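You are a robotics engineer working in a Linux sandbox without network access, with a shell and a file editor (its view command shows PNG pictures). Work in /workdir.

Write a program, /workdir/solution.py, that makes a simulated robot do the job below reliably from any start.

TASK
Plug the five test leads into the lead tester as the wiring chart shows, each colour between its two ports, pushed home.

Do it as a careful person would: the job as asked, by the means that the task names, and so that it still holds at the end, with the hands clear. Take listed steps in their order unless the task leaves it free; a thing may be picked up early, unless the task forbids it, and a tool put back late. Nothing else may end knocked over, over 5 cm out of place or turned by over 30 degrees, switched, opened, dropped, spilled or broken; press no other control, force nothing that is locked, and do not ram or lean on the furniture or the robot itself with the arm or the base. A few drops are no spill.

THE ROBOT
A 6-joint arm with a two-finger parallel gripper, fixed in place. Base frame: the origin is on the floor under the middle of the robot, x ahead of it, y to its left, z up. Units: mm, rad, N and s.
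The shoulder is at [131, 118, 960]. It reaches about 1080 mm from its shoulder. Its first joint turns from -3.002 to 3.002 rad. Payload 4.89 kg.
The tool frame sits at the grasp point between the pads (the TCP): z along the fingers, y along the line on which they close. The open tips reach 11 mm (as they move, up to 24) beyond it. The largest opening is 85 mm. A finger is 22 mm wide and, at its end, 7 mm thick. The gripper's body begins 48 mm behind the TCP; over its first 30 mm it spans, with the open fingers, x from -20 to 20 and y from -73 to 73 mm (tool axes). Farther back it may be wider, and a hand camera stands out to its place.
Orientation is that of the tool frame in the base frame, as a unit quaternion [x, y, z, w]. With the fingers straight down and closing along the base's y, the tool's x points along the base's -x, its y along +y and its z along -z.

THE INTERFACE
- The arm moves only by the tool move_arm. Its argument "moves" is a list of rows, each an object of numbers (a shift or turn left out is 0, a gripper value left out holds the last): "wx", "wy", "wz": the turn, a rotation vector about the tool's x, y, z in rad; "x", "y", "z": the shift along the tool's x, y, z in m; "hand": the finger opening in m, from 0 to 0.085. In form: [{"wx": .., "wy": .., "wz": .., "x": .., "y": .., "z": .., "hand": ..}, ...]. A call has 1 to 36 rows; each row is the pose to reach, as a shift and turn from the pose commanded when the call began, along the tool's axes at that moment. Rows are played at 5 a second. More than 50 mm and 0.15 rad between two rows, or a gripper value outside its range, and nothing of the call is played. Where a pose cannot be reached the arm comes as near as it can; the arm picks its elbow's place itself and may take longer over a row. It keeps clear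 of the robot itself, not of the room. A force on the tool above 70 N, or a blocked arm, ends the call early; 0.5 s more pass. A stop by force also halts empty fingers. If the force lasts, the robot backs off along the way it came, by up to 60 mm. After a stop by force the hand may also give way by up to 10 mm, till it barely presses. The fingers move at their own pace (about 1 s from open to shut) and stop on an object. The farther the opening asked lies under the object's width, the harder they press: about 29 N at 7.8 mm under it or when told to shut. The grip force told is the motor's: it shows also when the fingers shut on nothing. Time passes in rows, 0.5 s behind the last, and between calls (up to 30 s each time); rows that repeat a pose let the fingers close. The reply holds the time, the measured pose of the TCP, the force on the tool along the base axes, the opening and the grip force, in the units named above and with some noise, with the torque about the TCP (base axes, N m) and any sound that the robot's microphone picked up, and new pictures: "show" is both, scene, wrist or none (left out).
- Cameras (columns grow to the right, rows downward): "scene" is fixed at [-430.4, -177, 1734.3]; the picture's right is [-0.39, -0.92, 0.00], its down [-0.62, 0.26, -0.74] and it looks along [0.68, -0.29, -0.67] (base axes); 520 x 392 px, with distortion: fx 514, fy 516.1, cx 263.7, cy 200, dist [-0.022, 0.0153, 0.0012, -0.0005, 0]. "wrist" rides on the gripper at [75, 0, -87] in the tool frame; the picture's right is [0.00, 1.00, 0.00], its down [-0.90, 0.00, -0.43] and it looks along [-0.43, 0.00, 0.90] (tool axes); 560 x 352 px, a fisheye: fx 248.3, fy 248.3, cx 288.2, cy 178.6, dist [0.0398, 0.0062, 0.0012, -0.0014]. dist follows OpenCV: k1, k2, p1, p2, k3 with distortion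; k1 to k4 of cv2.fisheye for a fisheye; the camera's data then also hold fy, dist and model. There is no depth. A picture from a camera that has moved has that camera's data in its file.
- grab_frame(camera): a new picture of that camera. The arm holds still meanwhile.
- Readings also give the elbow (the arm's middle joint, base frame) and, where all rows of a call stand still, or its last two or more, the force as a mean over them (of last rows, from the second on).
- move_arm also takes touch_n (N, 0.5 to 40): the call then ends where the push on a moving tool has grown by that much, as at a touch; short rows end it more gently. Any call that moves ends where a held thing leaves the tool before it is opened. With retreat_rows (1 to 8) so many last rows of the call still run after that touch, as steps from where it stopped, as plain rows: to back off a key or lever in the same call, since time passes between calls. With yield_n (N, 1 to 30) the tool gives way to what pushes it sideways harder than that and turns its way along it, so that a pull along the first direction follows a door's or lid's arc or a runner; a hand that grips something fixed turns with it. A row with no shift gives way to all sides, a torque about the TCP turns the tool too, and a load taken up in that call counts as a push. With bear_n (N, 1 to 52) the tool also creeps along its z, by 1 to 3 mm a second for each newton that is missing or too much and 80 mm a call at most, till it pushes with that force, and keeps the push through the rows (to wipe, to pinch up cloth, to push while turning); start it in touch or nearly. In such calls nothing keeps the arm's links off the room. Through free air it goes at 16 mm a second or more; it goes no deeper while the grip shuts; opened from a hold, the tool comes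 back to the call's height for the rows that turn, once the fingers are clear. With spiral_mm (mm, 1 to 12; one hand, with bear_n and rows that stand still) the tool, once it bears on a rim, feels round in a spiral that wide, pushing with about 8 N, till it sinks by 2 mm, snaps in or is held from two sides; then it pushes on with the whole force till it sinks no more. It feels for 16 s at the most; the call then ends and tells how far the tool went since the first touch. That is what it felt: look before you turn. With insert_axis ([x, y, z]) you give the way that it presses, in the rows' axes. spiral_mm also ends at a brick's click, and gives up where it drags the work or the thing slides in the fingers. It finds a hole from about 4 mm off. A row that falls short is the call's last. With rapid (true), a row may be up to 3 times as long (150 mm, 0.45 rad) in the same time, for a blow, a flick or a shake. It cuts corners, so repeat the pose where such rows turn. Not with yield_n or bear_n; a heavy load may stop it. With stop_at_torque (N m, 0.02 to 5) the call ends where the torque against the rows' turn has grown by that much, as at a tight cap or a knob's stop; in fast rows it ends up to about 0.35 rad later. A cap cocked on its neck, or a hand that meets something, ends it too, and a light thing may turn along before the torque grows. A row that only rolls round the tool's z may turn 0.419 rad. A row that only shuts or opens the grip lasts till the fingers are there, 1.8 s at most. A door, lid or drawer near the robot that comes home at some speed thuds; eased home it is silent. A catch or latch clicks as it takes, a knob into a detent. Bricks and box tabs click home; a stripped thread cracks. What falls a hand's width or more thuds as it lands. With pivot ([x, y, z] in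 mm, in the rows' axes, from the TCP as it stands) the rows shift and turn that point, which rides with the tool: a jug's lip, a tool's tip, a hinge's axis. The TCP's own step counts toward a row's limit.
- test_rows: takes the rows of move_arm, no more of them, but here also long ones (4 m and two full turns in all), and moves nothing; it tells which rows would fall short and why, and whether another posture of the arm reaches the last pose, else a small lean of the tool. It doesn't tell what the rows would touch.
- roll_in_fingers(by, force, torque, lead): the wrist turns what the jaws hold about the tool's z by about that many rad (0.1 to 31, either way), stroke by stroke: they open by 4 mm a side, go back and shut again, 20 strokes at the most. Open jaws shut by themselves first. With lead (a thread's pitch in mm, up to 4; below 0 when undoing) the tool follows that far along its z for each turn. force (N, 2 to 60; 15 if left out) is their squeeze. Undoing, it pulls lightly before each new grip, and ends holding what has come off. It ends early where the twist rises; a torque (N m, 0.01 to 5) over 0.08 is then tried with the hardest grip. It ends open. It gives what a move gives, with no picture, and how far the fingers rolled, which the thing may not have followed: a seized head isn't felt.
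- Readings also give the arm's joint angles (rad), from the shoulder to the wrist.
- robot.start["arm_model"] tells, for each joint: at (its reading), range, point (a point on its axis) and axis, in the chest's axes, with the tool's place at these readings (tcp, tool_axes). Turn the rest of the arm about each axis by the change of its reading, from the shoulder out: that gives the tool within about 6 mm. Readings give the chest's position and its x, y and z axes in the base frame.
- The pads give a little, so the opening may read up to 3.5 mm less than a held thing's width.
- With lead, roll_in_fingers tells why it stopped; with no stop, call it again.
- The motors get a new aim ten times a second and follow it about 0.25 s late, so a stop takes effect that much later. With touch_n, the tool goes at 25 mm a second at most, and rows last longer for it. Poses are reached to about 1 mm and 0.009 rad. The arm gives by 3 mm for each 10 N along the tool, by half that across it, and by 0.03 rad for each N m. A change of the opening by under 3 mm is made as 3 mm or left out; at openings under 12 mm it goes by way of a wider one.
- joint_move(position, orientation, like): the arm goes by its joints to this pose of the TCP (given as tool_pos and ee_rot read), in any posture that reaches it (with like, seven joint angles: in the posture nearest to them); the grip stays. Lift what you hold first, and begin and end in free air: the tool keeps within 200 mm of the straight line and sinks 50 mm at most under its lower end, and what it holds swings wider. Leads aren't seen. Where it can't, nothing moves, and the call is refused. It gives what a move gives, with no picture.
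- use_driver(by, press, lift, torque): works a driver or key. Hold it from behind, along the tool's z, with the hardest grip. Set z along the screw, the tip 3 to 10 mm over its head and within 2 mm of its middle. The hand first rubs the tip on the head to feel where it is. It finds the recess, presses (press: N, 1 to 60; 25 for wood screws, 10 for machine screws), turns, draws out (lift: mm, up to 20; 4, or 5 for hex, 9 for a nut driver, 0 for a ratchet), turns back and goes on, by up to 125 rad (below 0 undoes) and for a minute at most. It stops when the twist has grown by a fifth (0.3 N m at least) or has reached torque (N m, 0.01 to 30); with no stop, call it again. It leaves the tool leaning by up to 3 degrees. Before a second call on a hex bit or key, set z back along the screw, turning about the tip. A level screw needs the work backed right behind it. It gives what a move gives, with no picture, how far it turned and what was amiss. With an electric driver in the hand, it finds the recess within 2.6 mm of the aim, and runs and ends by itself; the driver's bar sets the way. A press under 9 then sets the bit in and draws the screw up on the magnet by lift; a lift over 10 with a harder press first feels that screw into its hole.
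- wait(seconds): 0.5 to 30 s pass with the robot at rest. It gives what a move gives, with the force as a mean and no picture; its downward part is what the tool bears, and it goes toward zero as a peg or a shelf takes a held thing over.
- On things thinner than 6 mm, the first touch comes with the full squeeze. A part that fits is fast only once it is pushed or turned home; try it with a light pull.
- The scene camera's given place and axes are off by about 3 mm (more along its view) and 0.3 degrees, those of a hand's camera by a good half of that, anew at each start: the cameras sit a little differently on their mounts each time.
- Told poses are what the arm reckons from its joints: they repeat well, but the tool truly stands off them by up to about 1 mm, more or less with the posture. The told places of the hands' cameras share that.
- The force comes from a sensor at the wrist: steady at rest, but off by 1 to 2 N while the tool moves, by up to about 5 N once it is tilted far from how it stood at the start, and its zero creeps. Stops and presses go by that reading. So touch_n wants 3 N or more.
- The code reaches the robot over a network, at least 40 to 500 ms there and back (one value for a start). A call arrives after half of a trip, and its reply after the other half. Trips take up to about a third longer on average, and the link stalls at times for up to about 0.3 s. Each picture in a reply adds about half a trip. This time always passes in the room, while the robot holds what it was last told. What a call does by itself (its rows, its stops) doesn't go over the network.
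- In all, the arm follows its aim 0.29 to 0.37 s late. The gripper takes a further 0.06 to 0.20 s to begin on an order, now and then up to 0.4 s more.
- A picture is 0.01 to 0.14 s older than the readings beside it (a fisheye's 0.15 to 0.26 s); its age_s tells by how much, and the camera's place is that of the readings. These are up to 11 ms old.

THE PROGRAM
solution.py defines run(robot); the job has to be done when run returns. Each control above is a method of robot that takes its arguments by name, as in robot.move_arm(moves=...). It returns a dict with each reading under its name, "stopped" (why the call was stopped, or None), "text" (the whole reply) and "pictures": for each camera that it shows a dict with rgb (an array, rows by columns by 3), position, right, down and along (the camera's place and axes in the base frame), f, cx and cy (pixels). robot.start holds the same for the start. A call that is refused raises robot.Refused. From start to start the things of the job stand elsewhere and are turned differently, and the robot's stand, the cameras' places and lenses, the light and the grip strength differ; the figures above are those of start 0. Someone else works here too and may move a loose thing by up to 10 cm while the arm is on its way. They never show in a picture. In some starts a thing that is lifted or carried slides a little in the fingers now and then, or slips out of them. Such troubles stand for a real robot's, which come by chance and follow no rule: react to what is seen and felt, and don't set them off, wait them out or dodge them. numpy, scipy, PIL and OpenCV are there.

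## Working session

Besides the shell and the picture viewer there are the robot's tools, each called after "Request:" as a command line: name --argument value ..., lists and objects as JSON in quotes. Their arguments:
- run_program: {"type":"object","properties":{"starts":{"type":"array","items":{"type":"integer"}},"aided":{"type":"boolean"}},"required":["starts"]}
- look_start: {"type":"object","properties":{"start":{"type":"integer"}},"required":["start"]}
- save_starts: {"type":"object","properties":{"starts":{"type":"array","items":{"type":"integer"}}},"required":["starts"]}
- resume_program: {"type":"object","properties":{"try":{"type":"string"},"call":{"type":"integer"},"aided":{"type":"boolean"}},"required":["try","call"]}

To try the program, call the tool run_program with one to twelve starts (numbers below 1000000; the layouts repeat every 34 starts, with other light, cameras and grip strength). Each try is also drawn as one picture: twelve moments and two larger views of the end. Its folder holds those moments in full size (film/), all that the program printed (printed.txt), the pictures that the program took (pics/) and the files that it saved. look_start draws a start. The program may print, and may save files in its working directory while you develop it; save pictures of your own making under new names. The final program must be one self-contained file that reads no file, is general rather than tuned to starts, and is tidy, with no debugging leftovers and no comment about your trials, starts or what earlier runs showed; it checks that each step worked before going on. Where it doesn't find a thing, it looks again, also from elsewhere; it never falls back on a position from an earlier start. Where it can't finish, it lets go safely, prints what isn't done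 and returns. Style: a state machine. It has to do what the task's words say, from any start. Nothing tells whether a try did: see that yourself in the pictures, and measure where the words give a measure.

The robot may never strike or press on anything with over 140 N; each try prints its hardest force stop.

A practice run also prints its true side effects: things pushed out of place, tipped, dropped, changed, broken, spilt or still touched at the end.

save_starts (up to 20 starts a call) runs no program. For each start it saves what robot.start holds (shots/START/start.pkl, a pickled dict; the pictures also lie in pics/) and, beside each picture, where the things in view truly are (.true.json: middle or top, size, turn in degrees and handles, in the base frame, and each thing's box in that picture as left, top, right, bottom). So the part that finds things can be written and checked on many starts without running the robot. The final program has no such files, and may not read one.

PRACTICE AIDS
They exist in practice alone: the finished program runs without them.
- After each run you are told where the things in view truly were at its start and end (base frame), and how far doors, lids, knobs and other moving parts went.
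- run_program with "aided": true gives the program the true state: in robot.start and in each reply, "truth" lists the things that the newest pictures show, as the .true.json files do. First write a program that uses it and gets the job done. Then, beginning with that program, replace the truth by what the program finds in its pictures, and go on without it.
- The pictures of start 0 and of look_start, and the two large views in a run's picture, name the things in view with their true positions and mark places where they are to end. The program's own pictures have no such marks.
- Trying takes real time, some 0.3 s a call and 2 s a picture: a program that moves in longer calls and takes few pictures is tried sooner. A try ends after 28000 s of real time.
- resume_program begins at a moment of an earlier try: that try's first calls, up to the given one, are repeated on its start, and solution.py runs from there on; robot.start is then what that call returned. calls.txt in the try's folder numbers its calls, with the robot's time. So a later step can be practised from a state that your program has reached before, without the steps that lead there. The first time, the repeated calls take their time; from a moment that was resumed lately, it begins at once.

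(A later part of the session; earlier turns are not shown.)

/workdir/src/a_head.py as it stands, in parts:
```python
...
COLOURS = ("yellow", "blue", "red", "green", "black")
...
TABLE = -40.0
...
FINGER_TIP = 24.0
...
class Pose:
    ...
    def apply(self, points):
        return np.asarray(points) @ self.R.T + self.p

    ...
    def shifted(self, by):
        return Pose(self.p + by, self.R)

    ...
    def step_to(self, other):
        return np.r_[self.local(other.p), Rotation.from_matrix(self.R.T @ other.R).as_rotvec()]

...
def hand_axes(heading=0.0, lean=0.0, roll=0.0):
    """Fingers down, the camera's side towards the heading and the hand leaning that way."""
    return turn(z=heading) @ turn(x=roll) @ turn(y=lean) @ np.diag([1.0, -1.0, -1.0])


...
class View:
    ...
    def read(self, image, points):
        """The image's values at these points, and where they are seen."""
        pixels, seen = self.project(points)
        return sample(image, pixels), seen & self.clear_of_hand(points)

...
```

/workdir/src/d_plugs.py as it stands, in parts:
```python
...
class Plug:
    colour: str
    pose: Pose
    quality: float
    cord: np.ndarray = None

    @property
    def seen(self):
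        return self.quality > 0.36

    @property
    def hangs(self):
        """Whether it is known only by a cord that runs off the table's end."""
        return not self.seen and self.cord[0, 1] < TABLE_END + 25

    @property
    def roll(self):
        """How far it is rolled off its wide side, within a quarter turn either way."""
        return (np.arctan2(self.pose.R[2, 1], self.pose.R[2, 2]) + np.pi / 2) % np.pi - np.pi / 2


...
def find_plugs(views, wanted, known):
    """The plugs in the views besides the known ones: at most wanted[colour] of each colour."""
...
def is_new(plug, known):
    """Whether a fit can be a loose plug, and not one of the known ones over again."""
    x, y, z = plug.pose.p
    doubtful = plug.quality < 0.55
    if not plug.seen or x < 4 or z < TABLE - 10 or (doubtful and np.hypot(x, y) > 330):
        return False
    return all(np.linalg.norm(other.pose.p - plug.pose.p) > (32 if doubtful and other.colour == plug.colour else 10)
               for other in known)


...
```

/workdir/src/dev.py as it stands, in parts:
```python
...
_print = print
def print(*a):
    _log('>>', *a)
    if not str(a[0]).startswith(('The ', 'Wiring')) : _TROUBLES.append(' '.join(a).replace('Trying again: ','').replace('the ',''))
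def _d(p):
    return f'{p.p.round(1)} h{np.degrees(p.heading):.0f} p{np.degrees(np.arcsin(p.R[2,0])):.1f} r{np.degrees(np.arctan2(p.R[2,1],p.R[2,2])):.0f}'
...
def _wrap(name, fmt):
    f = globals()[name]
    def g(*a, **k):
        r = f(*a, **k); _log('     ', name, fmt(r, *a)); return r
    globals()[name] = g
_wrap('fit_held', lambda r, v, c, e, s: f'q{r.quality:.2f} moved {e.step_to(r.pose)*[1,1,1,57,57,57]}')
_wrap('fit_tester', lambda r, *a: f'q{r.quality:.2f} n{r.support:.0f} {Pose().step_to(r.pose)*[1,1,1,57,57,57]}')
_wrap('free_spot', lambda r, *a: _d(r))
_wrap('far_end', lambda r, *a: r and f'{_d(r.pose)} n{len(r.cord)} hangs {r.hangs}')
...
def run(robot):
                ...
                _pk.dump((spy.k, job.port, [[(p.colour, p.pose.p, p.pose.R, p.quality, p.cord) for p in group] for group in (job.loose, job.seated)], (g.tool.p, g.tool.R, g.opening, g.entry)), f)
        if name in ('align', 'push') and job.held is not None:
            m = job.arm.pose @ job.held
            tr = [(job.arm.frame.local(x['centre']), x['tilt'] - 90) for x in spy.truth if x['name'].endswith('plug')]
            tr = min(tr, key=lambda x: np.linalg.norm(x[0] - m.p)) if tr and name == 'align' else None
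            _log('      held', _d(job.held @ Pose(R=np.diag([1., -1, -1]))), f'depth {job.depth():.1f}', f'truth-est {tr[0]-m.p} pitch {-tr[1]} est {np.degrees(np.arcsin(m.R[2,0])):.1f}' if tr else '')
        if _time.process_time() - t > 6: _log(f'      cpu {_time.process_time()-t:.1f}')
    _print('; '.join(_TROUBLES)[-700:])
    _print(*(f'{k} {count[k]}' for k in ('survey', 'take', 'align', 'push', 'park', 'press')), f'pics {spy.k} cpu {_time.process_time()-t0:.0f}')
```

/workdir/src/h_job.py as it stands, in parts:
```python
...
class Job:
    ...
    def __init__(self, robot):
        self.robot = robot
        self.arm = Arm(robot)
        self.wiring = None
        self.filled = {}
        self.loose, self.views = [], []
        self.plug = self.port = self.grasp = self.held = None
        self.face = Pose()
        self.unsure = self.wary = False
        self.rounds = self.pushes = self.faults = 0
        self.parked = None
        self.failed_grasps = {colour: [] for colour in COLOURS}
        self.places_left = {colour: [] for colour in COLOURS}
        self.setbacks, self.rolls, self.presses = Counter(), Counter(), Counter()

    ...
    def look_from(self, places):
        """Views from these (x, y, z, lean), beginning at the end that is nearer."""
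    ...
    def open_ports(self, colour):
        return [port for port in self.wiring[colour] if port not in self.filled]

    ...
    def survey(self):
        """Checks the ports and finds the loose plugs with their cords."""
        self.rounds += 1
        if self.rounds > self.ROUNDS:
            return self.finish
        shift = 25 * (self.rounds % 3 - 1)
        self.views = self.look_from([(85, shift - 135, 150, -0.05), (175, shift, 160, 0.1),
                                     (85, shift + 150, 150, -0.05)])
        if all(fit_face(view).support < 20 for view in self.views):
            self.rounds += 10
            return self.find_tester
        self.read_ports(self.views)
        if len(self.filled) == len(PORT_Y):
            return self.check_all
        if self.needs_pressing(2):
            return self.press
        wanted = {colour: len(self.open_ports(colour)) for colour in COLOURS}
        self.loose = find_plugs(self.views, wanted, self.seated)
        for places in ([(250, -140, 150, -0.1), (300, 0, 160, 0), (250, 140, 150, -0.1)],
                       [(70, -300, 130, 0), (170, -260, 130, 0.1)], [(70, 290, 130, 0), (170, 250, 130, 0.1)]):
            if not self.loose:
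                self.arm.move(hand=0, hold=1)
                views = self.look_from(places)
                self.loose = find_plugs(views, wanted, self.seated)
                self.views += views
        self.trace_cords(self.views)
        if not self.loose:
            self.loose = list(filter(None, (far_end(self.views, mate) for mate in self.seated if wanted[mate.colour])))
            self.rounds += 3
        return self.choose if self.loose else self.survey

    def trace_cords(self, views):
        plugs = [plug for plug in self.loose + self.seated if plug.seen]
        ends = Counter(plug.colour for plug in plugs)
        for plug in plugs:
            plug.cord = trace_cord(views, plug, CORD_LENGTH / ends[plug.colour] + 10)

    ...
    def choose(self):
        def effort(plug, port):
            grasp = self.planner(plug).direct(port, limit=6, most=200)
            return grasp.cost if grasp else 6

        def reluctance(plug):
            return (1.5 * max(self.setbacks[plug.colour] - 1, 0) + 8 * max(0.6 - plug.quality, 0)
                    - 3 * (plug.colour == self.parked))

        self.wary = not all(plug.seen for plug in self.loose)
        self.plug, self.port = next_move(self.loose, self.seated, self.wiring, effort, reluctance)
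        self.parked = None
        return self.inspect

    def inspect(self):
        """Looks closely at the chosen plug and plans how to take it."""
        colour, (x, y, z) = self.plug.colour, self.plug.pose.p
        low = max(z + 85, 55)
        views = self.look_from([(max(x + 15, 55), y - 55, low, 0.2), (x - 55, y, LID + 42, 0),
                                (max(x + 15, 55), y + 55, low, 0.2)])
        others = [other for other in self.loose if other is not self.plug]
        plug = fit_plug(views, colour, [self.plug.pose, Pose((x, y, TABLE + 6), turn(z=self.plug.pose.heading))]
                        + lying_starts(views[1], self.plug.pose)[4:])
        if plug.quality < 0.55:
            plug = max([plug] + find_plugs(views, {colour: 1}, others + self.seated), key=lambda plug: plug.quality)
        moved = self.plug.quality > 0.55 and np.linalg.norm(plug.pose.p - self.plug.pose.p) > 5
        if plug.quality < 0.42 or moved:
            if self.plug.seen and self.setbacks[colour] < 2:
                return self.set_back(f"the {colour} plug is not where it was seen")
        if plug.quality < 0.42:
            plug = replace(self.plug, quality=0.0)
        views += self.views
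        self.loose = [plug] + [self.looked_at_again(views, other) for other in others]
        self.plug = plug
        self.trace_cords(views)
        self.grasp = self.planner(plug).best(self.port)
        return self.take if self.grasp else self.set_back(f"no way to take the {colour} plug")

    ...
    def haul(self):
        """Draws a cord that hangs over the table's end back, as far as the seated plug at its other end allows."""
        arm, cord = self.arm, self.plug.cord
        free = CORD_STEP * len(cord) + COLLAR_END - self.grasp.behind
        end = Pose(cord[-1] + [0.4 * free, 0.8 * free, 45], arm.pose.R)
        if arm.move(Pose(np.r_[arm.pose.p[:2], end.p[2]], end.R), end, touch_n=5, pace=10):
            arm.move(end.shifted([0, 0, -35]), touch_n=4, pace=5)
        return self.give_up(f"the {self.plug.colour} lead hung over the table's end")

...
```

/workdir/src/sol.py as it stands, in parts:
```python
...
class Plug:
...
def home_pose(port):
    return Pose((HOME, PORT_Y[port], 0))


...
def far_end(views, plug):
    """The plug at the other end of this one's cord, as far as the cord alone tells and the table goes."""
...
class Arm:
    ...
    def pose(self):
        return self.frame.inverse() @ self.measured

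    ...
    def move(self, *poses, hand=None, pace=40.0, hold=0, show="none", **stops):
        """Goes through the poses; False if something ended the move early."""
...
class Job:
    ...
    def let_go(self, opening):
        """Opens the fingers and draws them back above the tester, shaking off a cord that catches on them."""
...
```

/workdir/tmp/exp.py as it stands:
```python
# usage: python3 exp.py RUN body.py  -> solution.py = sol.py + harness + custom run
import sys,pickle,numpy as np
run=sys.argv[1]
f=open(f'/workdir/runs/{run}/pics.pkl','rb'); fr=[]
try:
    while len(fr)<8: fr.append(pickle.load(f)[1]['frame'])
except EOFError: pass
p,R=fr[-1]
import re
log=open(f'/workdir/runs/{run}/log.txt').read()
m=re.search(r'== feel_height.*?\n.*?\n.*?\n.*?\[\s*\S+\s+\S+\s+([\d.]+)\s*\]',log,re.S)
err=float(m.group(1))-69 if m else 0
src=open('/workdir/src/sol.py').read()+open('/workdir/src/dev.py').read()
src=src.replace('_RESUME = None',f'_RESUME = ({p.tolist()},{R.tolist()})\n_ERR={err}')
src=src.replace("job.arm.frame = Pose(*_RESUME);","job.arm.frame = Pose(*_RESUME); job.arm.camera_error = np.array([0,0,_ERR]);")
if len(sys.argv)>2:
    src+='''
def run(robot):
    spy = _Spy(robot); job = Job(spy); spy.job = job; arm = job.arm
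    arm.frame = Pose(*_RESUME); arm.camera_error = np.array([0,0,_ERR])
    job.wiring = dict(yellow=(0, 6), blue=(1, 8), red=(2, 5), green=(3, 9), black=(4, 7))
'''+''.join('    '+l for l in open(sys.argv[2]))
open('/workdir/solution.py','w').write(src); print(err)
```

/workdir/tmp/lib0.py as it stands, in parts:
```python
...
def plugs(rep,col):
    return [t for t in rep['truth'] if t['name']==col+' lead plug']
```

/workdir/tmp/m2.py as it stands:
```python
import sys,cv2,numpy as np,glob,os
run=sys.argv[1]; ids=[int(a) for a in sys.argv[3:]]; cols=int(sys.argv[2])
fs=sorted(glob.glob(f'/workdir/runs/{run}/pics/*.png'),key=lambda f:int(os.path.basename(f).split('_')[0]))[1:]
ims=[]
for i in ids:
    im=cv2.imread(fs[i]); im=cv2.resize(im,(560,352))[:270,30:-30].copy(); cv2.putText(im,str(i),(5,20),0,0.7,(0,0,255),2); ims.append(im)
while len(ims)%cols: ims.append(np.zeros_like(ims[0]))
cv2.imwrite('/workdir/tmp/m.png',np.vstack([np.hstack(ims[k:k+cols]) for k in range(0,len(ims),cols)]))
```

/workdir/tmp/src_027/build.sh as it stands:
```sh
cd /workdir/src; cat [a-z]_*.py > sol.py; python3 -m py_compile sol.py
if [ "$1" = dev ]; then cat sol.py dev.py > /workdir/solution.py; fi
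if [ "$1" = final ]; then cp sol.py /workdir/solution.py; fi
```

View /workdir/runs/031_start1051/film.png

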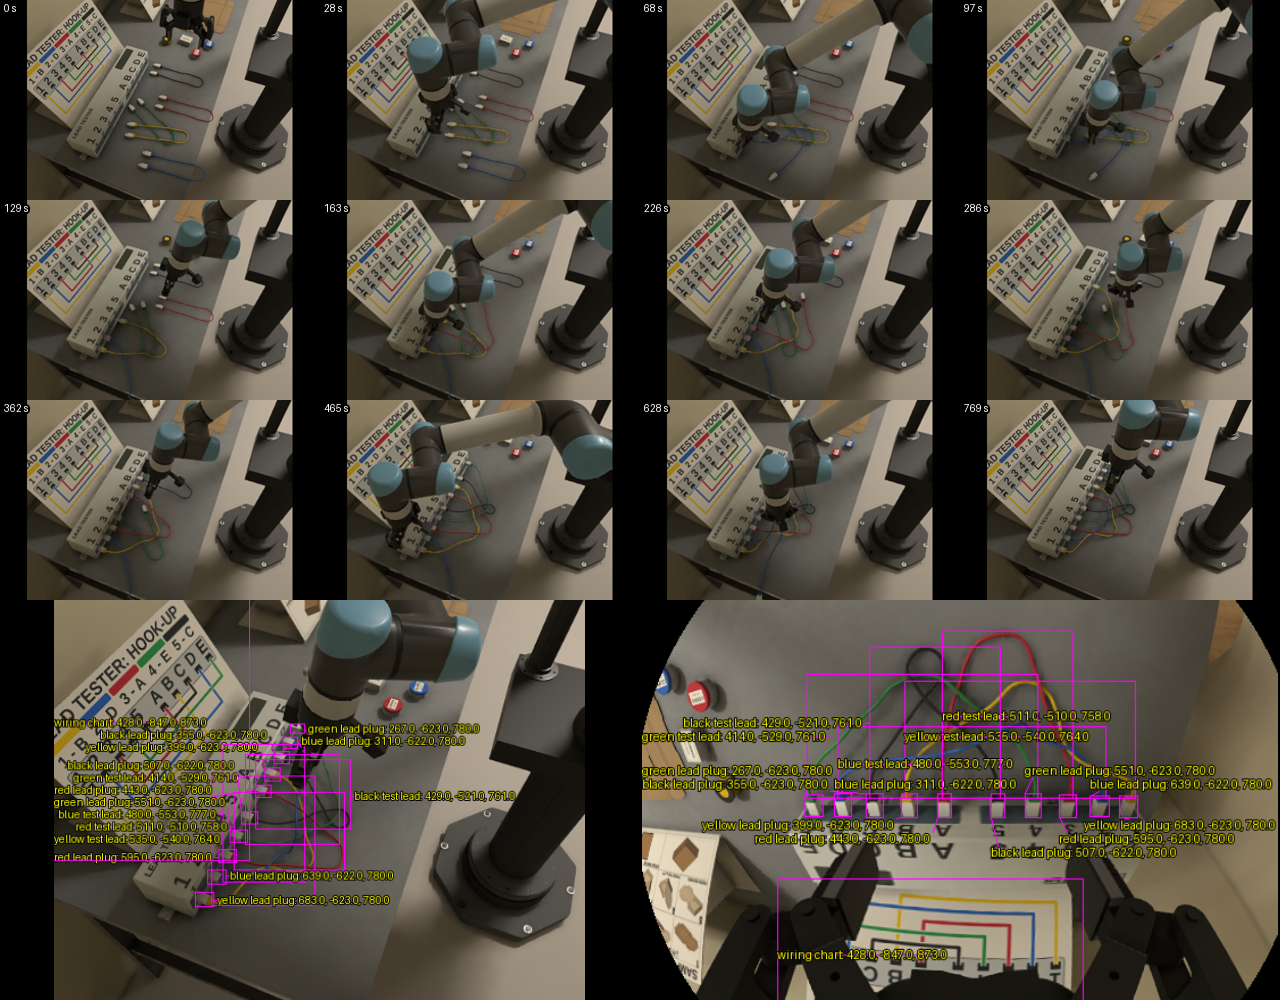

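```bash
cd /workdir/src; cat > ../tmp/sub.py <<'EOF'
def sub(path, old, new):
    path='/workdir/src/'+path
    s=open(path).read(); assert s.count(old)==1,(path,old[:60],s.count(old)); open(path,'w').write(s.replace(old,new))
def between(path, a, b, new):
    path='/workdir/src/'+path
    s=open(path).read(); i=s.index(a); j=s.index(b,i); open(path,'w').write(s[:i]+new+s[j:])
EOF
cd ../tmp; python3 - <<'EOF'
from sub import *
sub('dev.py',"_wrap('fit_tester', lambda r, *a: f'q{r.quality:.2f} n{r.support:.0f} {Pose().step_to(r.pose)*[1,1,1,57,57,57]}')\n","")
sub('h_job.py','''        self.loose, self.views = [], []
''','''        self.loose, self.views, self.mirages = [], [], []
''')
between('h_job.py','''        wanted = {colour: len(self.open_ports(colour)) for colour in COLOURS}
''','    def trace_cords(','''        self.loose = self.find_loose(self.views)
        return self.choose if self.loose else self.search

    def search(self):
        """Looks farther out for the missing plugs; failing that, follows the cords from their seated mates."""
        for places in ([(250, -140, 150, -0.1), (300, 0, 160, 0), (250, 140, 150, -0.1)],
                       [(70, -300, 130, 0), (170, -260, 130, 0.1)], [(70, 290, 130, 0), (170, 250, 130, 0.1)]):
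            self.arm.move(hand=0, hold=1)
            views = self.look_from(places)
            self.views += views
            self.loose = self.find_loose(views)
            if self.loose:
                return self.choose
        self.rounds += 3
        ends = [far_end(self.views, mate) for mate in self.seated if self.open_ports(mate.colour)]
        self.loose = [end for end in ends if end]
        if not self.loose:
            self.mirages.clear()
        return self.choose if self.loose else self.survey

    def find_loose(self, views):
        """The loose plugs in these views, but for doubtful ones where a close look has shown none."""
        wanted = {colour: len(self.open_ports(colour)) for colour in COLOURS}
        return [plug for plug in find_plugs(views, wanted, self.seated)
                if plug.sure or all(np.linalg.norm(plug.pose.p - place) > 25 for place in self.mirages)]

''')
sub('h_job.py','''        """Checks the ports and finds the loose plugs with their cords."""''','''        """Checks the ports and finds the loose plugs."""''')
sub('h_job.py','''        self.wary = not all(plug.seen for plug in self.loose)
''','''        self.trace_cords(self.views)
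        self.wary = not all(plug.seen for plug in self.loose)
''')
sub('h_job.py','''        if plug.quality < 0.55:
            plug = max(''','''        if not plug.sure:
            plug = max(''')
sub('h_job.py','''        moved = self.plug.quality > 0.55 and np''','''        moved = self.plug.sure and np''')
sub('h_job.py','''            plug = replace(self.plug, quality=0.0)
''','''            plug = replace(self.plug, quality=0.0)
            self.mirages.append(plug.pose.p)
''')
sub('d_plugs.py','''    @property
    def hangs(self):''','''    @property
    def sure(self):
        return self.quality > 0.55

    @property
    def hangs(self):''')
sub('d_plugs.py','''    doubtful = plug.quality < 0.55
    if not plug.seen or x < 4 or z < TABLE - 10 or (doubtful and np.hypot(x, y) > 330):
        return False
    return all(np.linalg.norm(other.pose.p - plug.pose.p) > (32 if doubtful and other.colour == plug.colour else 10)
               for other in known)
''','''    if not plug.seen or x < 4 or z < TABLE - 10 or (np.hypot(x, y) > 330 and not plug.sure):
        return False
    return all(np.linalg.norm(other.pose.p - plug.pose.p) > (10 if plug.sure or other.colour != plug.colour else 32)
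               for other in known)
''')
sub('h_job.py','end, touch_n=5, pace=10):','end, touch_n=4, pace=6):')
sub('dev.py',"for k in ('survey', 'take',","for k in ('survey', 'search', 'take',")
EOF
cd ../src; sh build.sh; cd ../tmp; python3 exp.py 027_start1049
```

```text
-0.7000000000000028
```

Request:
resume_program --try "027_start1049" --call 211

```text
start 1049: the program ran to its end; ended at 861 s after 73 calls; force stops 0; side effects: none; picture: runs/032_start1049/film.png
truly, at the start (base frame, mm): yellow test lead middle [569.0, -524.0, 743.0]; yellow lead plug middle [608.0, -640.0, 746.0], turned -172.0 degrees; yellow lead plug middle [563.0, -646.0, 746.0], turned -172.0 degrees; blue test lead middle [761.0, -481.0, 741.0]; blue lead plug middle [710.0, -592.0, 746.0], turned 144.0 degrees; blue lead plug middle [673.0, -565.0, 746.0], turned 144.0 degrees; red test lead middle [404.0, -471.0, 743.0]; red lead plug middle [395.0, -593.0, 746.0], turned 165.0 degrees; red lead plug middle [350.0, -581.0, 746.0], turned 165.0 degrees; green test lead middle [469.0, -541.0, 743.0]; green lead plug middle [468.0, -662.0, 746.0], turned 169.0 degrees; green lead plug middle [423.0, -654.0, 746.0], turned 169.0 degrees; black test lead middle [213.0, -511.0, 743.0]; black lead plug middle [263.0, -623.0, 746.0], turned -167.0 degrees; black lead plug middle [218.0, -633.0, 746.0], turned -167.0 degrees
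truly, at the end (base frame, mm): yellow test lead middle [542.0, -579.0, 760.0]; yellow lead plug middle [683.0, -673.0, 780.0], turned -180.0 degrees; yellow lead plug middle [399.0, -672.0, 780.0], turned 180.0 degrees; blue test lead middle [476.0, -611.0, 770.0]; blue lead plug middle [311.0, -673.0, 780.0], turned 180.0 degrees; blue lead plug middle [639.0, -672.0, 780.0], turned -180.0 degrees; red test lead middle [503.0, -564.0, 759.0]; red lead plug middle [595.0, -673.0, 780.0], turned -180.0 degrees; red lead plug middle [443.0, -673.0, 780.0], turned 180.0 degrees; green test lead middle [411.0, -602.0, 769.0]; green lead plug middle [551.0, -673.0, 780.0], turned 180.0 degrees; green lead plug middle [267.0, -673.0, 780.0], turned 180.0 degrees; black test lead middle [431.0, -571.0, 762.0]; black lead plug middle [355.0, -673.0, 780.0], turned 180.0 degrees; black lead plug middle [507.0, -673.0, 780.0], turned -180.0 degrees; wiring chart middle [401.0, -906.0, 873.0], turned -177.0 degrees
green plug was laid down to be taken afresh; All five leads are plugged in.
survey 3 search 0 take 2 align 1 push 1 park 1 press 0 pics 48 cpu 7
```

Request:
resume_program --try "027_start1049" --call 107

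```text
start 1049: the program ran to its end; ended at 2686 s after 619 calls; force stops 0; side effects: none; picture: runs/033_start1049/film.png
truly, at the start (base frame, mm): yellow test lead middle [569.0, -524.0, 743.0]; yellow lead plug middle [608.0, -640.0, 746.0], turned -172.0 degrees; yellow lead plug middle [563.0, -646.0, 746.0], turned -172.0 degrees; blue test lead middle [761.0, -481.0, 741.0]; blue lead plug middle [710.0, -592.0, 746.0], turned 144.0 degrees; blue lead plug middle [673.0, -565.0, 746.0], turned 144.0 degrees; red test lead middle [404.0, -471.0, 743.0]; red lead plug middle [395.0, -593.0, 746.0], turned 165.0 degrees; red lead plug middle [350.0, -581.0, 746.0], turned 165.0 degrees; green test lead middle [469.0, -541.0, 743.0]; green lead plug middle [468.0, -662.0, 746.0], turned 169.0 degrees; green lead plug middle [423.0, -654.0, 746.0], turned 169.0 degrees; black test lead middle [213.0, -511.0, 743.0]; black lead plug middle [263.0, -623.0, 746.0], turned -167.0 degrees; black lead plug middle [218.0, -633.0, 746.0], turned -167.0 degrees
truly, at the end (base frame, mm): yellow test lead middle [538.0, -589.0, 760.0]; yellow lead plug middle [683.0, -672.0, 780.0], turned -180.0 degrees; yellow lead plug middle [399.0, -672.0, 780.0], turned -180.0 degrees; blue test lead middle [474.0, -598.0, 771.0]; blue lead plug middle [311.0, -672.0, 780.0], turned 180.0 degrees; blue lead plug middle [639.0, -672.0, 780.0], turned -178.0 degrees; red test lead middle [495.0, -589.0, 772.0]; red lead plug middle [595.0, -672.0, 780.0], turned -180.0 degrees; red lead plug middle [443.0, -672.0, 780.0], turned 180.0 degrees; green test lead middle [427.0, -605.0, 772.0]; green lead plug middle [551.0, -672.0, 780.0], turned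 -180.0 degrees; green lead plug middle [267.0, -672.0, 780.0], turned 180.0 degrees; black test lead middle [438.0, -575.0, 768.0]; black lead plug middle [355.0, -672.0, 780.0], turned 180.0 degrees; black lead plug middle [507.0, -672.0, 780.0], turned -180.0 degrees; wiring chart middle [401.0, -906.0, 873.0], turned -177.0 degrees
down to be taken afresh; red plug was laid down to be taken afresh; red plug was laid down to be taken afresh; red plug was laid down to be taken afresh; red plug was laid down to be taken afresh; red plug was laid down to be taken afresh; red plug was laid down to be taken afresh; red plug was laid down to be taken afresh; red plug was laid down to be taken afresh; red plug was laid down to be taken afresh; red plug was laid down to be taken afresh; red plug was laid down to be taken afresh; red plug was laid down to be taken afresh; red plug was laid down to be taken afresh; red plug was laid down to be taken afresh; red plug was laid down to be taken afresh; All five leads are plugged in.
survey 40 search 0 take 39 align 4 push 4 park 34 press 1 pics 280 cpu 135
```

```bash
cd /workdir/tmp; cat > pk.py <<'EOF'
import sys,re
L=open(f'/workdir/runs/{sys.argv[1]}/log.txt').read().split('== survey')
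for k,r in enumerate(L[1:int(sys.argv[2])+1 if len(sys.argv)>2 else None],1):
    m=re.search(r'^      plug (\w+ >\w) q(\S+) \[(.*?)\] (h\S+) p(\S+) (r\S+) \| cost (\S+) behind (\S+).*PIC (\d+)',r,re.M)
    if not m: print(k,*re.findall(r'^>> (.*)',r,re.M)); continue
    s=re.search(r'free_spot \[(.*?)\] (h\S+)',r); t=r[r.index('== take'):] if '== take' in r else ''
    w=re.findall(r' w (\S+) (\d\d)',t); stops=[]; st=''
    for l in t.split('\n'):
        if l.startswith('=='): st=l.split()[1]
        if ('TOUCH' in l and st not in('push','align')) or 'out of' in l or 'pop' in l or 'force on' in l or 'left' in l: stops.append(st)
    f=lambda a:','.join(f'{float(x):.0f}' for x in a.split())
    print(k,m[1],m[2],f(m[3]),m[4],m[6],'c'+m[7],'b'+m[8],'P'+m[9],'w'+(w[0][0] if w else '-'),f'-> {f(s[1])[:-4]} {s[2]}' if s else '',*stops,*[x.replace('Trying again: ','').replace('the ','')[:28] for x in re.findall(r'^>> (.*)',r,re.M) if 'laid' not in x])
EOF
python3 pk.py 032_start1049; python3 pk.py 033_start1049
```

```text
1 green >4 0.79 88,198,-33 h-55 r-86 c0.4 b4 P33 w0.0 -> 221,-69 h80
2 green >4 0.84 198,-44,-32 h42 r-9 c1.1 b7.5 P40 w15.2  The green plug is in port 4.
3 All five leads are plugged in.
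1 blue >D 0.82 65,-249,-35 h21 r1 c0.0 b7.5 P24 w15.2  The blue plug is in port D.
2 green >4 0.82 14,2,-35 h-52 r-0 c2.3 b68 P31 w3.3 -> 213,51 h14
3 green >4 0.64 127,43,-30 h47 r-56 c6.6 b13 P37 w11.8 -> 181,-77 h80 park
4 black >5 0.71 48,273,-34 h-44 r-0 c1.6 b-4 P43 w15.2 -> 253,-117 h80
5 black >5 0.74 169,-43,-33 h121 r55 c3.6 b7.5 P49 w0.0  fingers shut on something el
6 red >A 0.73 62,238,-33 h-73 r-89 c1.0 b4 P55 w12.6 -> 117,195 h-80
7 red >A 0.74 111,242,-33 h-70 r-88 c0.0 b4 P61 w11.8 -> 165,179 h-80
8 red >A 0.79 182,230,-33 h-89 r90 c0.0 b4 P67 w11.8 -> 205,155 h-80 park
9 green >4 0.53 98,34,-27 h138 r-68 c3.0 b13 P74 w0.0 -> 205,-77 h80 park park park park
10 black >5 0.76 161,-40,-33 h112 r-5 c3.8 b7.5 P81 w0.0  The black plug is in port 5.
11 green >4 0.63 128,30,-22 h-167 r27 c2.3 b68 P88 w1.9 -> 221,59 h17 park
12 green >4 0.71 166,55,-25 h68 r0 c5.2 b13 P94 w15.2  The green plug is in port 4.
13 red >A 0.70 221,205,-31 h-104 r77 c0.0 b4 P101 w11.8 -> 245,131 h-80
14 red >A 0.77 262,139,-30 h-127 r75 c0.0 b4 P107 w11.8 -> 253,83 h-80
15 red >A 0.76 257,94,-30 h-144 r72 c0.0 b4 P113 w11.8 -> 253,35 h-80 park
16 red >A 0.80 265,69,-31 h-138 r71 c0.1 b4 P120 w11.8 -> 197,139 h-80 park
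17 red >A 0.71 210,173,-32 h-91 r72 c0.1 b4 P126 w11.8 -> 149,179 h-80
18 red >A 0.80 155,202,-32 h-45 r82 c0.1 b4 P132 w11.8 -> 109,171 h-80
19 red >A 0.71 116,191,-32 h-39 r74 c0.0 b4 P138 w11.8 -> 165,131 h-80
20 red >A 0.74 176,158,-32 h-80 r74 c0.1 b4 P145 w11.8 -> 189,99 h-80
21 red >A 0.73 208,122,-32 h-97 r75 c0.0 b4 P152 w11.8 -> 253,19 h-80
22 red >A 0.79 263,30,-32 h-92 r79 c0.0 b4 P158 w11.8 -> 253,-21 h-80
23 red >A 0.73 248,-13,-32 h-111 r79 c0.0 b4 P165 w11.8 -> 197,51 h-80
24 red >A 0.79 209,56,-32 h-84 r79 c0.0 b4 P172 w11.8 -> 149,91 h-80
25 red >A 0.61 172,114,-32 h-45 r82 c0.1 b4 P178 w11.8 -> 109,131 h-80
26 red >A 0.69 113,151,-32 h-9 r84 c0.0 b4 P184 w12.6 -> 125,99 h-80
27 red >A 0.74 151,133,-31 h-52 r74 c0.2 b4 P191 w11.8 -> 133,83 h-80
28 red >A 0.71 158,105,-31 h-57 r69 c0.6 b4 P197 w11.8 -> 253,155 h-80 park
29 red >A 0.79 227,108,-31 h-72 r69 c0.2 b4 P203 w12.6 -> 253,155 h-80
30 red >A 0.76 244,146,-32 h-86 r79 c0.1 b4 P209 w11.8 -> 253,-69 h-79
31 red >A 0.74 258,23,-32 h-85 r71 c0.9 b13 P216 w11.8 -> 253,-69 h-79
32 red >A 0.75 226,-65,-32 h-121 r72 c0.0 b4 P223 w11.8 -> 253,-117 h-16
33 red >A 0.77 230,-106,-31 h-117 r70 c0.0 b4 P229 w11.8 -> 253,-165 h78
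34 red >A 0.64 223,-132,-19 h10 r-76 c0.0 b4 P236 w11.8 -> 253,-197 h80
35 red >A 0.81 206,-159,-30 h24 r-62 c0.0 b4 P243 w11.8 -> 253,-205 h80
36 red >A 0.78 207,-167,-30 h18 r-61 c1.0 b-4 P250 w11.8 -> 253,-205 h80
37 red >A 0.75 265,-183,-26 h166 r64 c0.0 b4 P256 w11.8 -> 253,-205 h80 park park park park
38 red >A 0.77 222,-230,-29 h101 r42 c1.5 b5.5 P262 w16.3 -> 253,-205 h80
39 red >A 0.68 258,-202,-32 h95 r24 c0.1 b7.5 P268 w15.5  The red plug is in port A.
40 All five leads are plugged in.
```

```bash
cd /workdir/tmp; python3 m2.py 033_start1049 3 26 27 33 39 45 51 57 97 122; grep -B1 -A0 "loose red" ../runs/033_start1049/log.txt | grep "loose red" | head -8
```

```text
      loose red q0.56 [ 86.3 149.1 -37.2] h-53 p1.2 r74 
      loose red q0.67 [ 75.  160.3 -35.2] h-56 p0.5 r2 
      loose red q0.65 [ 78.9 236.6 -35.1] h-40 p-0.2 r3 
      loose red q0.61 [ 64.7 238.5 -33.6] h-65 p0.8 r6 
      loose red q0.74 [ 62.3 238.1 -33.6] h-73 p0.9 r-90 
      loose red q0.75 [ 62.4 238.3 -33.8] h-73 p0.5 r-89 <<A
      loose red q0.73 [111.5 242.6 -33.6] h-70 p0.6 r-88 <<A
      loose red q0.72 [182.3 229.5 -33.7] h-89 p0.1 r-88 <<A
```

View /workdir/tmp/m.png

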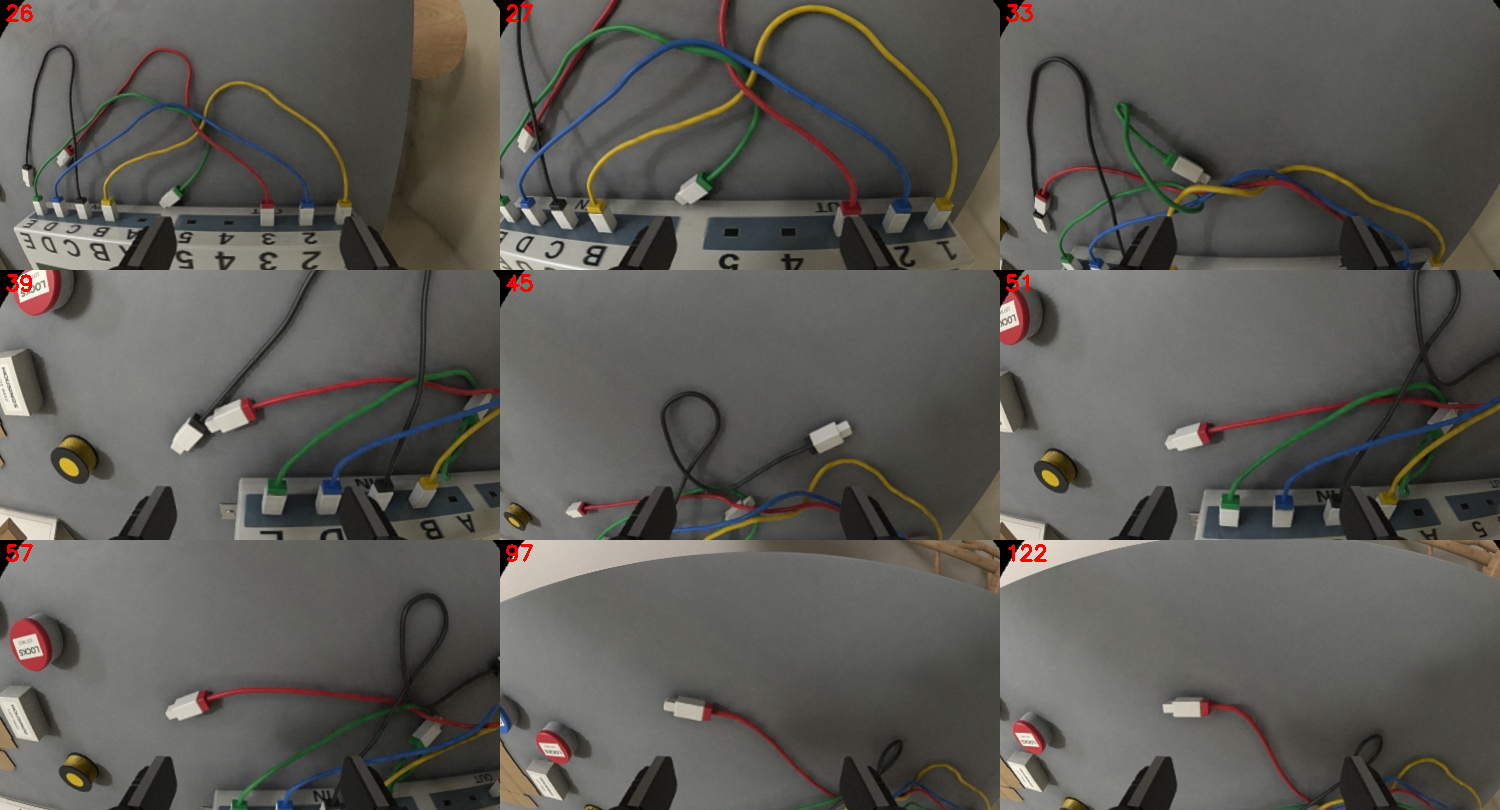

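```bash
cd /workdir/tmp; grep "^== survey" ../runs/033_start1049/log.txt | head -14 | awk '{printf "r%d=%s ", NR, $NF}' | tr -d ')'; echo; sed -n '1p;107,110p' ../runs/033_start1049/calls.txt | cut -c1-150; wc -l ../runs/033_start1049/calls.txt
cat > b2.py <<'EOF'
def see(tag, x, y):
    views = job.look_from([(x+15, y-55, 55, 0.2), (x-55, y, 87, 0), (x+15, y+55, 55, 0.2)])
    ps = find_plugs(views, {'red': 1}, [Plug('red', home_pose(2), 1)])
    _print(tag, *(f'{p.quality:.2f} {_d(p.pose)}' for p in ps), 't', arm.reply['t'])
    return ps[0]
def take(p):
    t = Pose(np.r_[p.pose.apply([4,0,0])[:2], TABLE+5+FINGER_TIP], hand_axes(p.pose.heading))
    arm.move(t.shifted([0,0,90]), t.shifted([0,0,30]), hand=27, hold=2); arm.move(t, touch_n=6, pace=4); arm.move(hand=0, hold=1)
    _print('w', arm.width)
    arm.move(t.shifted([0,0,50]), touch_n=6, pace=5)
def at(x, y, z, h, roll):
    R = hand_axes(h, 0, roll)
    return Pose(np.array([x,y,z]) - 21*R[:,2], R)
def lay(tag, x, y, h, roll):
    t = at(x, y, TABLE + 22, h, roll)
    arm.move(t.shifted([0,0,50]), t.shifted([0,0,20]), touch_n=7, pace=15); arm.move(t, touch_n=5, pace=4)
    job.let_go(20)
    return see(tag, x, y)
p = see('start', 221, 205)
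take(p); arm.move(at(200,170,70,-1.4,0)); ok = arm.move(at(200,170,70,-1.4,-1.57))
robot.wait(seconds=30); robot.wait(seconds=30)
p = lay(f'wait {ok}', 200, 170, -1.4, -0.95)
if abs(p.roll) > 0.9:
    take(p); arm.move(at(200,170,90,-1.4,0)); ok = arm.move(at(200,170,90,-1.4,-2.2))
    p = lay(f'over {ok}', 200, 170, -1.4, -0.95)
if abs(p.roll) > 0.9:
    take(p); arm.move(at(200,170,70,-1.4,0)); ok = arm.move(at(200,170,70,-1.4,-1.7))
    for k in range(3):
        arm.move(at(200,40,50,-1.4,-1.7), at(200,170,50,-1.4,-1.7), at(120,150,120,-1.4,-1.7), at(200,170,50,-1.4,-1.7), touch_n=7, pace=20)
    p = lay(f'flex {ok}', 200, 170, -1.4, -0.95)
EOF
python3 exp.py 027_start1049 b2.py
```

```text
r1=0 r2=35 r3=49 r4=62 r5=77 r6=88 r7=102 r8=116 r9=129 r10=150 r11=169 r12=183 r13=199 r14=213 
1 1.5 s move_arm
107 305.0 s move_arm
108 306.6 s move_arm
109 308.8 s move_arm
110 310.9 s move_arm
726 ../runs/033_start1049/calls.txt
-0.7000000000000028
```

Request:
resume_program --try "033_start1049" --call 306

```text
start 1049: the program ran to its end; ended at 1150 s after 18 calls; force stops 0; side effects: none; picture: runs/034_start1049/film.png
truly, at the start (base frame, mm): yellow test lead middle [569.0, -524.0, 743.0]; yellow lead plug middle [608.0, -640.0, 746.0], turned -172.0 degrees; yellow lead plug middle [563.0, -646.0, 746.0], turned -172.0 degrees; blue test lead middle [761.0, -481.0, 741.0]; blue lead plug middle [710.0, -592.0, 746.0], turned 144.0 degrees; blue lead plug middle [673.0, -565.0, 746.0], turned 144.0 degrees; red test lead middle [404.0, -471.0, 743.0]; red lead plug middle [395.0, -593.0, 746.0], turned 165.0 degrees; red lead plug middle [350.0, -581.0, 746.0], turned 165.0 degrees; green test lead middle [469.0, -541.0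, 743.0]; green lead plug middle [468.0, -662.0, 746.0], turned 169.0 degrees; green lead plug middle [423.0, -654.0, 746.0], turned 169.0 degrees; black test lead middle [213.0, -511.0, 743.0]; black lead plug middle [263.0, -623.0, 746.0], turned -167.0 degrees; black lead plug middle [218.0, -633.0, 746.0], turned -167.0 degrees
truly, at the end (base frame, mm): yellow test lead middle [534.0, -584.0, 766.0]; yellow lead plug middle [683.0, -673.0, 780.0], turned -180.0 degrees; yellow lead plug middle [399.0, -672.0, 780.0], turned -180.0 degrees; blue test lead middle [476.0, -595.0, 777.0]; blue lead plug middle [311.0, -672.0, 780.0], turned 180.0 degrees; blue lead plug middle [639.0, -672.0, 780.0], turned -178.0 degrees; red test lead middle [445.0, -546.0, 761.0]; red lead plug middle [595.0, -672.0, 780.0], turned -180.0 degrees; red lead plug middle [260.0, -459.0, 749.0], turned -85.0 degrees; green test lead middle [379.0, -567.0, 770.0]; green lead plug middle [434.0, -495.0, 754.0], turned 98.0 degrees; green lead plug middle [268.0, -671.0, 780.0], turned 175.0 degrees; black test lead middle [410.0, -548.0, 757.0]; black lead plug middle [355.0, -672.0, 780.0], turned 180.0 degrees; black lead plug middle [502.0, -537.0, 748.0], turned -77.0 degrees; red lock tub middle [110.0, -502.0, 751.0], turned 180.0 degrees
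start 0.78 [219.5 220.1 -31.7] h-94 p0.5 r77 t 1057.1
w 11.8
wait False 0.82 [222.3 215.1 -31.8] h-84 p0.7 r29 t 1150.0
```

```bash
cd /workdir/tmp; cut -c1-150 ../runs/034_start1049/log.txt | sed 's/  */ /g'
```

```text
 #1 t1053.6 [235.4 150.4 54.9] F [ 1.1 -0.9 0.8] w 85.1 0.0 PIC 1 
 #2 t1055.3 [165.9 205.4 86.8] F [ 0.8 0. -0. ] w 85.1 0.0 PIC 2 
 #3 t1057.1 [236.2 260.3 54.8] F [ 0.5 -0.7 0.7] w 85.1 0.1 PIC 3 
 #4 t1061.5 [219.3 216.3 19. ] F [ 0.1 -0.6 0.1] w 26.6 0.0 
 #5 t1063.8 [219. 216.2 -11.3] F [ 0.7 -0.6 0.6] w 26.6 0.1 
 #6 t1065.5 [219. 216.2 -11.2] F [ 0.8 -0.5 0.6] w 11.8 31.8 
 #7 t1068.3 [219.3 216.2 39.3] F [ 0.6 -0.1 -0.2] w 11.8 32.0 
 #8 t1069.4 [200.3 169.9 91.5] F [ 1.1 -0.1 -0.5] w 11.8 31.6 
 #9 t1072.1 [215.3 172.6 75.7] F [-1.5 -4.5 3.2] w 11.8 31.2 out of reach, approached as far as the arm can: row 10 (row 
 #10 t1136.2 [217. 172.8 22.7] F [ 0.1 -4.1 3. ] w 11.8 31.8 out of reach, approached as far as the arm can: row 6 (row 6 
 #11 t1137.3 [217.1 173. 21.7] F [-0.5 -4.2 3.3] w 11.8 32.2 out of reach, approached as far as the arm can: row 2 (row 2 
 #12 t1138.8 [217.1 173. 21.7] F [-0.7 -4. 3.3] w 20.0 0.3 
 #13 t1142.9 [257. 180. 87.] F [-1. -3.9 2. ] w 20.0 0.1 
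 #14 t1146.6 [214. 224.7 55.2] F [ 1.2 -1.1 1. ] w 84.7 0.1 PIC 4 
 #15 t1148.3 [146.1 170.1 87.1] F [ 0.9 -0.5 0. ] w 84.7 0.1 PIC 5 
 #16 t1150.0 [215.6 115.1 55.2] F [ 0.7 -1. 0.6] w 84.7 0.2 PIC 6 
```

```bash
cd /workdir/tmp; python3 - <<'EOF'
s=open('b2.py').read()
s=s[:s.index("p = see('start'")]+'''p = see('start', 221, 205)
def cycle(tag, p, h, roll, wait, x=200, y=170):
    take(p); arm.move(at(x,y,70,h,0)); ok = arm.move(at(x,y,70,h,roll))
    for _ in range(wait): robot.wait(seconds=30)
    return lay(f'{tag} {ok}', x, y, h, np.clip(roll, -0.95, 0.95))
p = cycle('control', p, -0.9, -0.95, 0)
if abs(p.roll) > 0.9: p = cycle('over', p, -0.9, -1.7, 0)
if abs(p.roll) > 0.9: p = cycle('wait', p, -0.9, -1.5, 2)
p = cycle('level', p, -0.9, 0, 0)
'''
open('b3.py','w').write(s)
EOF
python3 exp.py 027_start1049 b3.py
```

```text
-0.7000000000000028
```

Request:
resume_program --try "033_start1049" --call 306

```text
start 1049: the program ran to its end; ended at 1118 s after 29 calls; force stops 0; side effects: none; picture: runs/035_start1049/film.png
truly, at the start (base frame, mm): yellow test lead middle [569.0, -524.0, 743.0]; yellow lead plug middle [608.0, -640.0, 746.0], turned -172.0 degrees; yellow lead plug middle [563.0, -646.0, 746.0], turned -172.0 degrees; blue test lead middle [761.0, -481.0, 741.0]; blue lead plug middle [710.0, -592.0, 746.0], turned 144.0 degrees; blue lead plug middle [673.0, -565.0, 746.0], turned 144.0 degrees; red test lead middle [404.0, -471.0, 743.0]; red lead plug middle [395.0, -593.0, 746.0], turned 165.0 degrees; red lead plug middle [350.0, -581.0, 746.0], turned 165.0 degrees; green test lead middle [469.0, -541.0, 743.0]; green lead plug middle [468.0, -662.0, 746.0], turned 169.0 degrees; green lead plug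 middle [423.0, -654.0, 746.0], turned 169.0 degrees; black test lead middle [213.0, -511.0, 743.0]; black lead plug middle [263.0, -623.0, 746.0], turned -167.0 degrees; black lead plug middle [218.0, -633.0, 746.0], turned -167.0 degrees
truly, at the end (base frame, mm): yellow test lead middle [534.0, -584.0, 766.0]; yellow lead plug middle [683.0, -673.0, 780.0], turned -180.0 degrees; yellow lead plug middle [399.0, -672.0, 780.0], turned -180.0 degrees; blue test lead middle [476.0, -595.0, 777.0]; blue lead plug middle [311.0, -672.0, 780.0], turned 180.0 degrees; blue lead plug middle [639.0, -672.0, 780.0], turned -178.0 degrees; red test lead middle [445.0, -539.0, 760.0]; red lead plug middle [595.0, -672.0, 780.0], turned -180.0 degrees; red lead plug middle [259.0, -441.0, 750.0], turned -88.0 degrees; green test lead middle [381.0, -565.0, 770.0]; green lead plug middle [437.0, -496.0, 755.0], turned 92.0 degrees; green lead plug middle [268.0, -671.0, 780.0], turned 175.0 degrees; black test lead middle [412.0, -549.0, 758.0]; black lead plug middle [355.0, -672.0, 780.0], turned 180.0 degrees; black lead plug middle [504.0, -537.0, 748.0], turned -76.0 degrees; red lock tub middle [110.0, -502.0, 751.0], turned 180.0 degrees
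start 0.77 [219.5 220.1 -31.7] h-94 p0.7 r77 t 1057.1
w 11.8
control True 0.77 [202.9 225.3 -31.1] h-61 p0.4 r44 t 1089.0
w 18.9
level True 0.75 [241.  215.8 -31.1] h-88 p1.3 r52 t 1118.1
```

```bash
cd /workdir/tmp; grep -E "out of|TOUCH|stopped" ../runs/035_start1049/log.txt | cut -c1-120| sed 's/  */ /g'
```

```text
 #10 t1075.8 [213.4 180.8 17.6] F [-0.7 -2.7 1.6] w 11.8 31.8 out of reach, approached as far as the arm can: row 6
 #11 t1076.7 [213.5 180.8 17.7] F [-0.9 -3.1 1.4] w 11.8 32.0 out of reach, approached as far as the arm can: row 1
```

```bash
cd /workdir/tmp; python3 - <<'EOF'
import re
L=open('/workdir/runs/033_start1049/log.txt').read().split('== survey')
for k in (13,14,19,20):
    t=L[k][L[k].index('== take'):]
    print(re.search(r'^      plug.*',L[k],re.M)[0][:150])
    print(re.sub(' +',' ',t[t.index('== park'):]))
EOF
```

```text
      plug red >A q0.70 [221.3 204.9 -30.8] h-104 p-0.9 r77 | cost 0.0 behind 4 open 27 entry None tool [221.2 195.8 -10.8] h-106 p-13.5 r-6 PIC 101
== park (call 209)
 free_spot [245. 131. -34.] h-80 p0.0 r0
 #210 t1087.0 [230.3 120.2 18. ] F [-0.6 2.9 -0.6] w 11.8 31.5 
 #211 t1088.9 [229.5 119.9 -4.7] F [-0.2 2.3 -0. ] w 11.8 31.9 
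 #212 t1090.4 [229.5 119.9 -4.8] F [-0.1 2.4 0.2] w 26.6 0.1 
 #213 t1095.7 [191.4 102.2 87.3] F [-0.5 2.7 -1.2] w 26.6 0.0 
>> Trying again: the red plug was laid down to be taken afresh

      plug red >A q0.77 [262.3 139.  -30.3] h-127 p-4.2 r75 | cost 0.0 behind 4 open 27 entry None tool [265.5 139.3 -10.3] h55 p-16.7 r7 PIC 107
== park (call 223)
 free_spot [253. 83. -34.] h-80 p0.0 r0
 #224 t1143.8 [269.1 77.4 18.4] F [-0.3 -4.1 3.8] w 11.8 31.4 
 #225 t1145.7 [269.1 77.6 -4.4] F [-0.5 -4.3 3.6] w 11.8 32.2 
 #226 t1147.2 [269.1 77.6 -4.4] F [-0.3 -4.2 3.8] w 26.6 0.0 
 #227 t1152.5 [311.7 73.3 86.9] F [-0.6 -4. 2.5] w 26.6 0.1 
>> Trying again: the red plug was laid down to be taken afresh

      plug red >A q0.71 [116.4 190.8 -31.8] h-39 p0.3 r74 | cost 0.0 behind 4 open 27 entry None tool [124.9 187.5 -10.5] h-41 p-12.2 r-8 PIC 138
== park (call 292)
 free_spot [165. 131. -34.] h-80 p0.0 r0
 #293 t1428.2 [184.4 125.3 17.9] F [-0.6 -4.5 3.7] w 11.8 32.2 
 #294 t1430.1 [184. 125.2 -4.7] F [-0.2 -4.4 4.2] w 11.8 31.3 
 #295 t1431.6 [184.1 125.2 -4.7] F [-0.4 -4.4 3.9] w 26.6 0.1 
 #296 t1436.9 [226.4 121.8 86.7] F [-0.3 -4.3 2.6] w 26.6 0.0 
>> Trying again: the red plug was laid down to be taken afresh

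      plug red >A q0.74 [175.6 157.7 -31.7] h-80 p-0.3 r74 | cost 0.1 behind 4 open 27 entry None tool [179.8 149.3 -10.5] h-82 p-12.8 r-8 PIC 145
== park (call 307)
 free_spot [189. 99. -34.] h-80 p0.0 r0
 #308 t1483.8 [208.4 93.6 17.5] F [-0.4 -4.1 3.8] w 11.8 32.4 
 #309 t1485.7 [208.3 93.6 -4.5] F [-0.6 -4. 4.1] w 11.8 32.1 
 #310 t1487.2 [208.3 93.6 -4.6] F [-0.7 -3.9 3.9] w 26.6 0.6 
 #311 t1492.5 [250.3 89.9 86.9] F [-0.5 -4. 3.1] w 26.6 0.0 
>> Trying again: the red plug was laid down to be taken afresh
```

```bash
cd /workdir/tmp; for r in 1023 1050 1052; do grep -E "^== survey|loose|^>>" ../runs/027_start$r/log.txt | awk '/survey/{n++} n==2' | cut -c1-70; grep -m1 "is in port" ../runs/027_start$r/log.txt; done
```

```text
== survey (call 25)
      loose blue q0.81 [  69.3 -265.5  -33.2] h4 p-0.4 r-3 
      loose red q0.78 [ 87.5 115.2 -32.9] h-14 p-1.0 r2 
      loose blue q0.78 [  66.  -219.7  -33.2] h3 p-1.2 r-4 <<2
      loose red q0.77 [106.6 148.1 -31.8] h-42 p-6.9 r2 
      loose yellow q0.76 [  64.9 -110.5  -32.7] h37 p-1.5 r6 
      loose black q0.74 [ 90.4 262.2 -33.4] h-28 p-0.7 r3 
      loose green q0.71 [ 19.1   3.6 -32.9] h-4 p-1.5 r4 
      loose black q0.68 [ 69.2 221.1 -33.1] h-30 p-0.7 r5 
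      loose yellow q0.67 [ 42.  -71.  -33.1] h47 p-2.1 r4 
>> The blue plug is in port 2.
>> The green plug is in port E.
== survey (call 26)
      loose green q0.73 [ 36.5  45.1 -32.7] h1 p-3.0 r-2 
      loose black q0.73 [ 25.9 200.8 -32.3] h-1 p-1.9 r1 
      loose blue q0.71 [ 104.4 -249.   -33.4] h-10 p-1.0 r-3 
      loose blue q0.70 [ 111.8 -203.3  -33. ] h-11 p-2.3 r-3 <<2
      loose yellow q0.68 [  75.5 -104.9  -32.1] h13 p-3.9 r-5 
      loose green q0.67 [ 38.6  -0.7 -32.2] h1 p-2.3 r2 
      loose yellow q0.66 [ 65.3 -60.  -32.3] h13 p-1.7 r-1 
      loose red q0.66 [ 86.5  78.  -31.9] h1 p-3.2 r2 
      loose red q0.58 [ 85.1 124.1 -32.4] h5 p-5.3 r1 
>> The blue plug is in port 2.
>> The black plug is in port C.
== survey (call 25)
      loose yellow q0.82 [  81.6 -100.3  -34.2] h-0 p-0.6 r-2 
      loose red q0.80 [ 81.1 116.  -33.6] h-16 p-1.0 r-0 
      loose red q0.78 [ 68.5  71.8 -33.8] h-16 p-0.9 r1 <<A
      loose yellow q0.78 [ 82.1 -54.1 -34. ] h-1 p-1.1 r-2 
      loose black q0.78 [135.4 192.2 -34. ] h20 p-0.8 r1 
      loose black q0.76 [151.2 148.6 -33.5] h20 p-1.5 r1 
      loose green q0.75 [ 19.3 -82.8 -34.5] h-7 p0.2 r-2 
      loose green q0.75 [ 25.  -36.8 -33.9] h-7 p0.3 r1 
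      loose blue q0.74 [  39.2 -208.9  -34.9] h-21 p-1.4 r-1 
>> The red plug is in port A.
>> The blue plug is in port 2.
```

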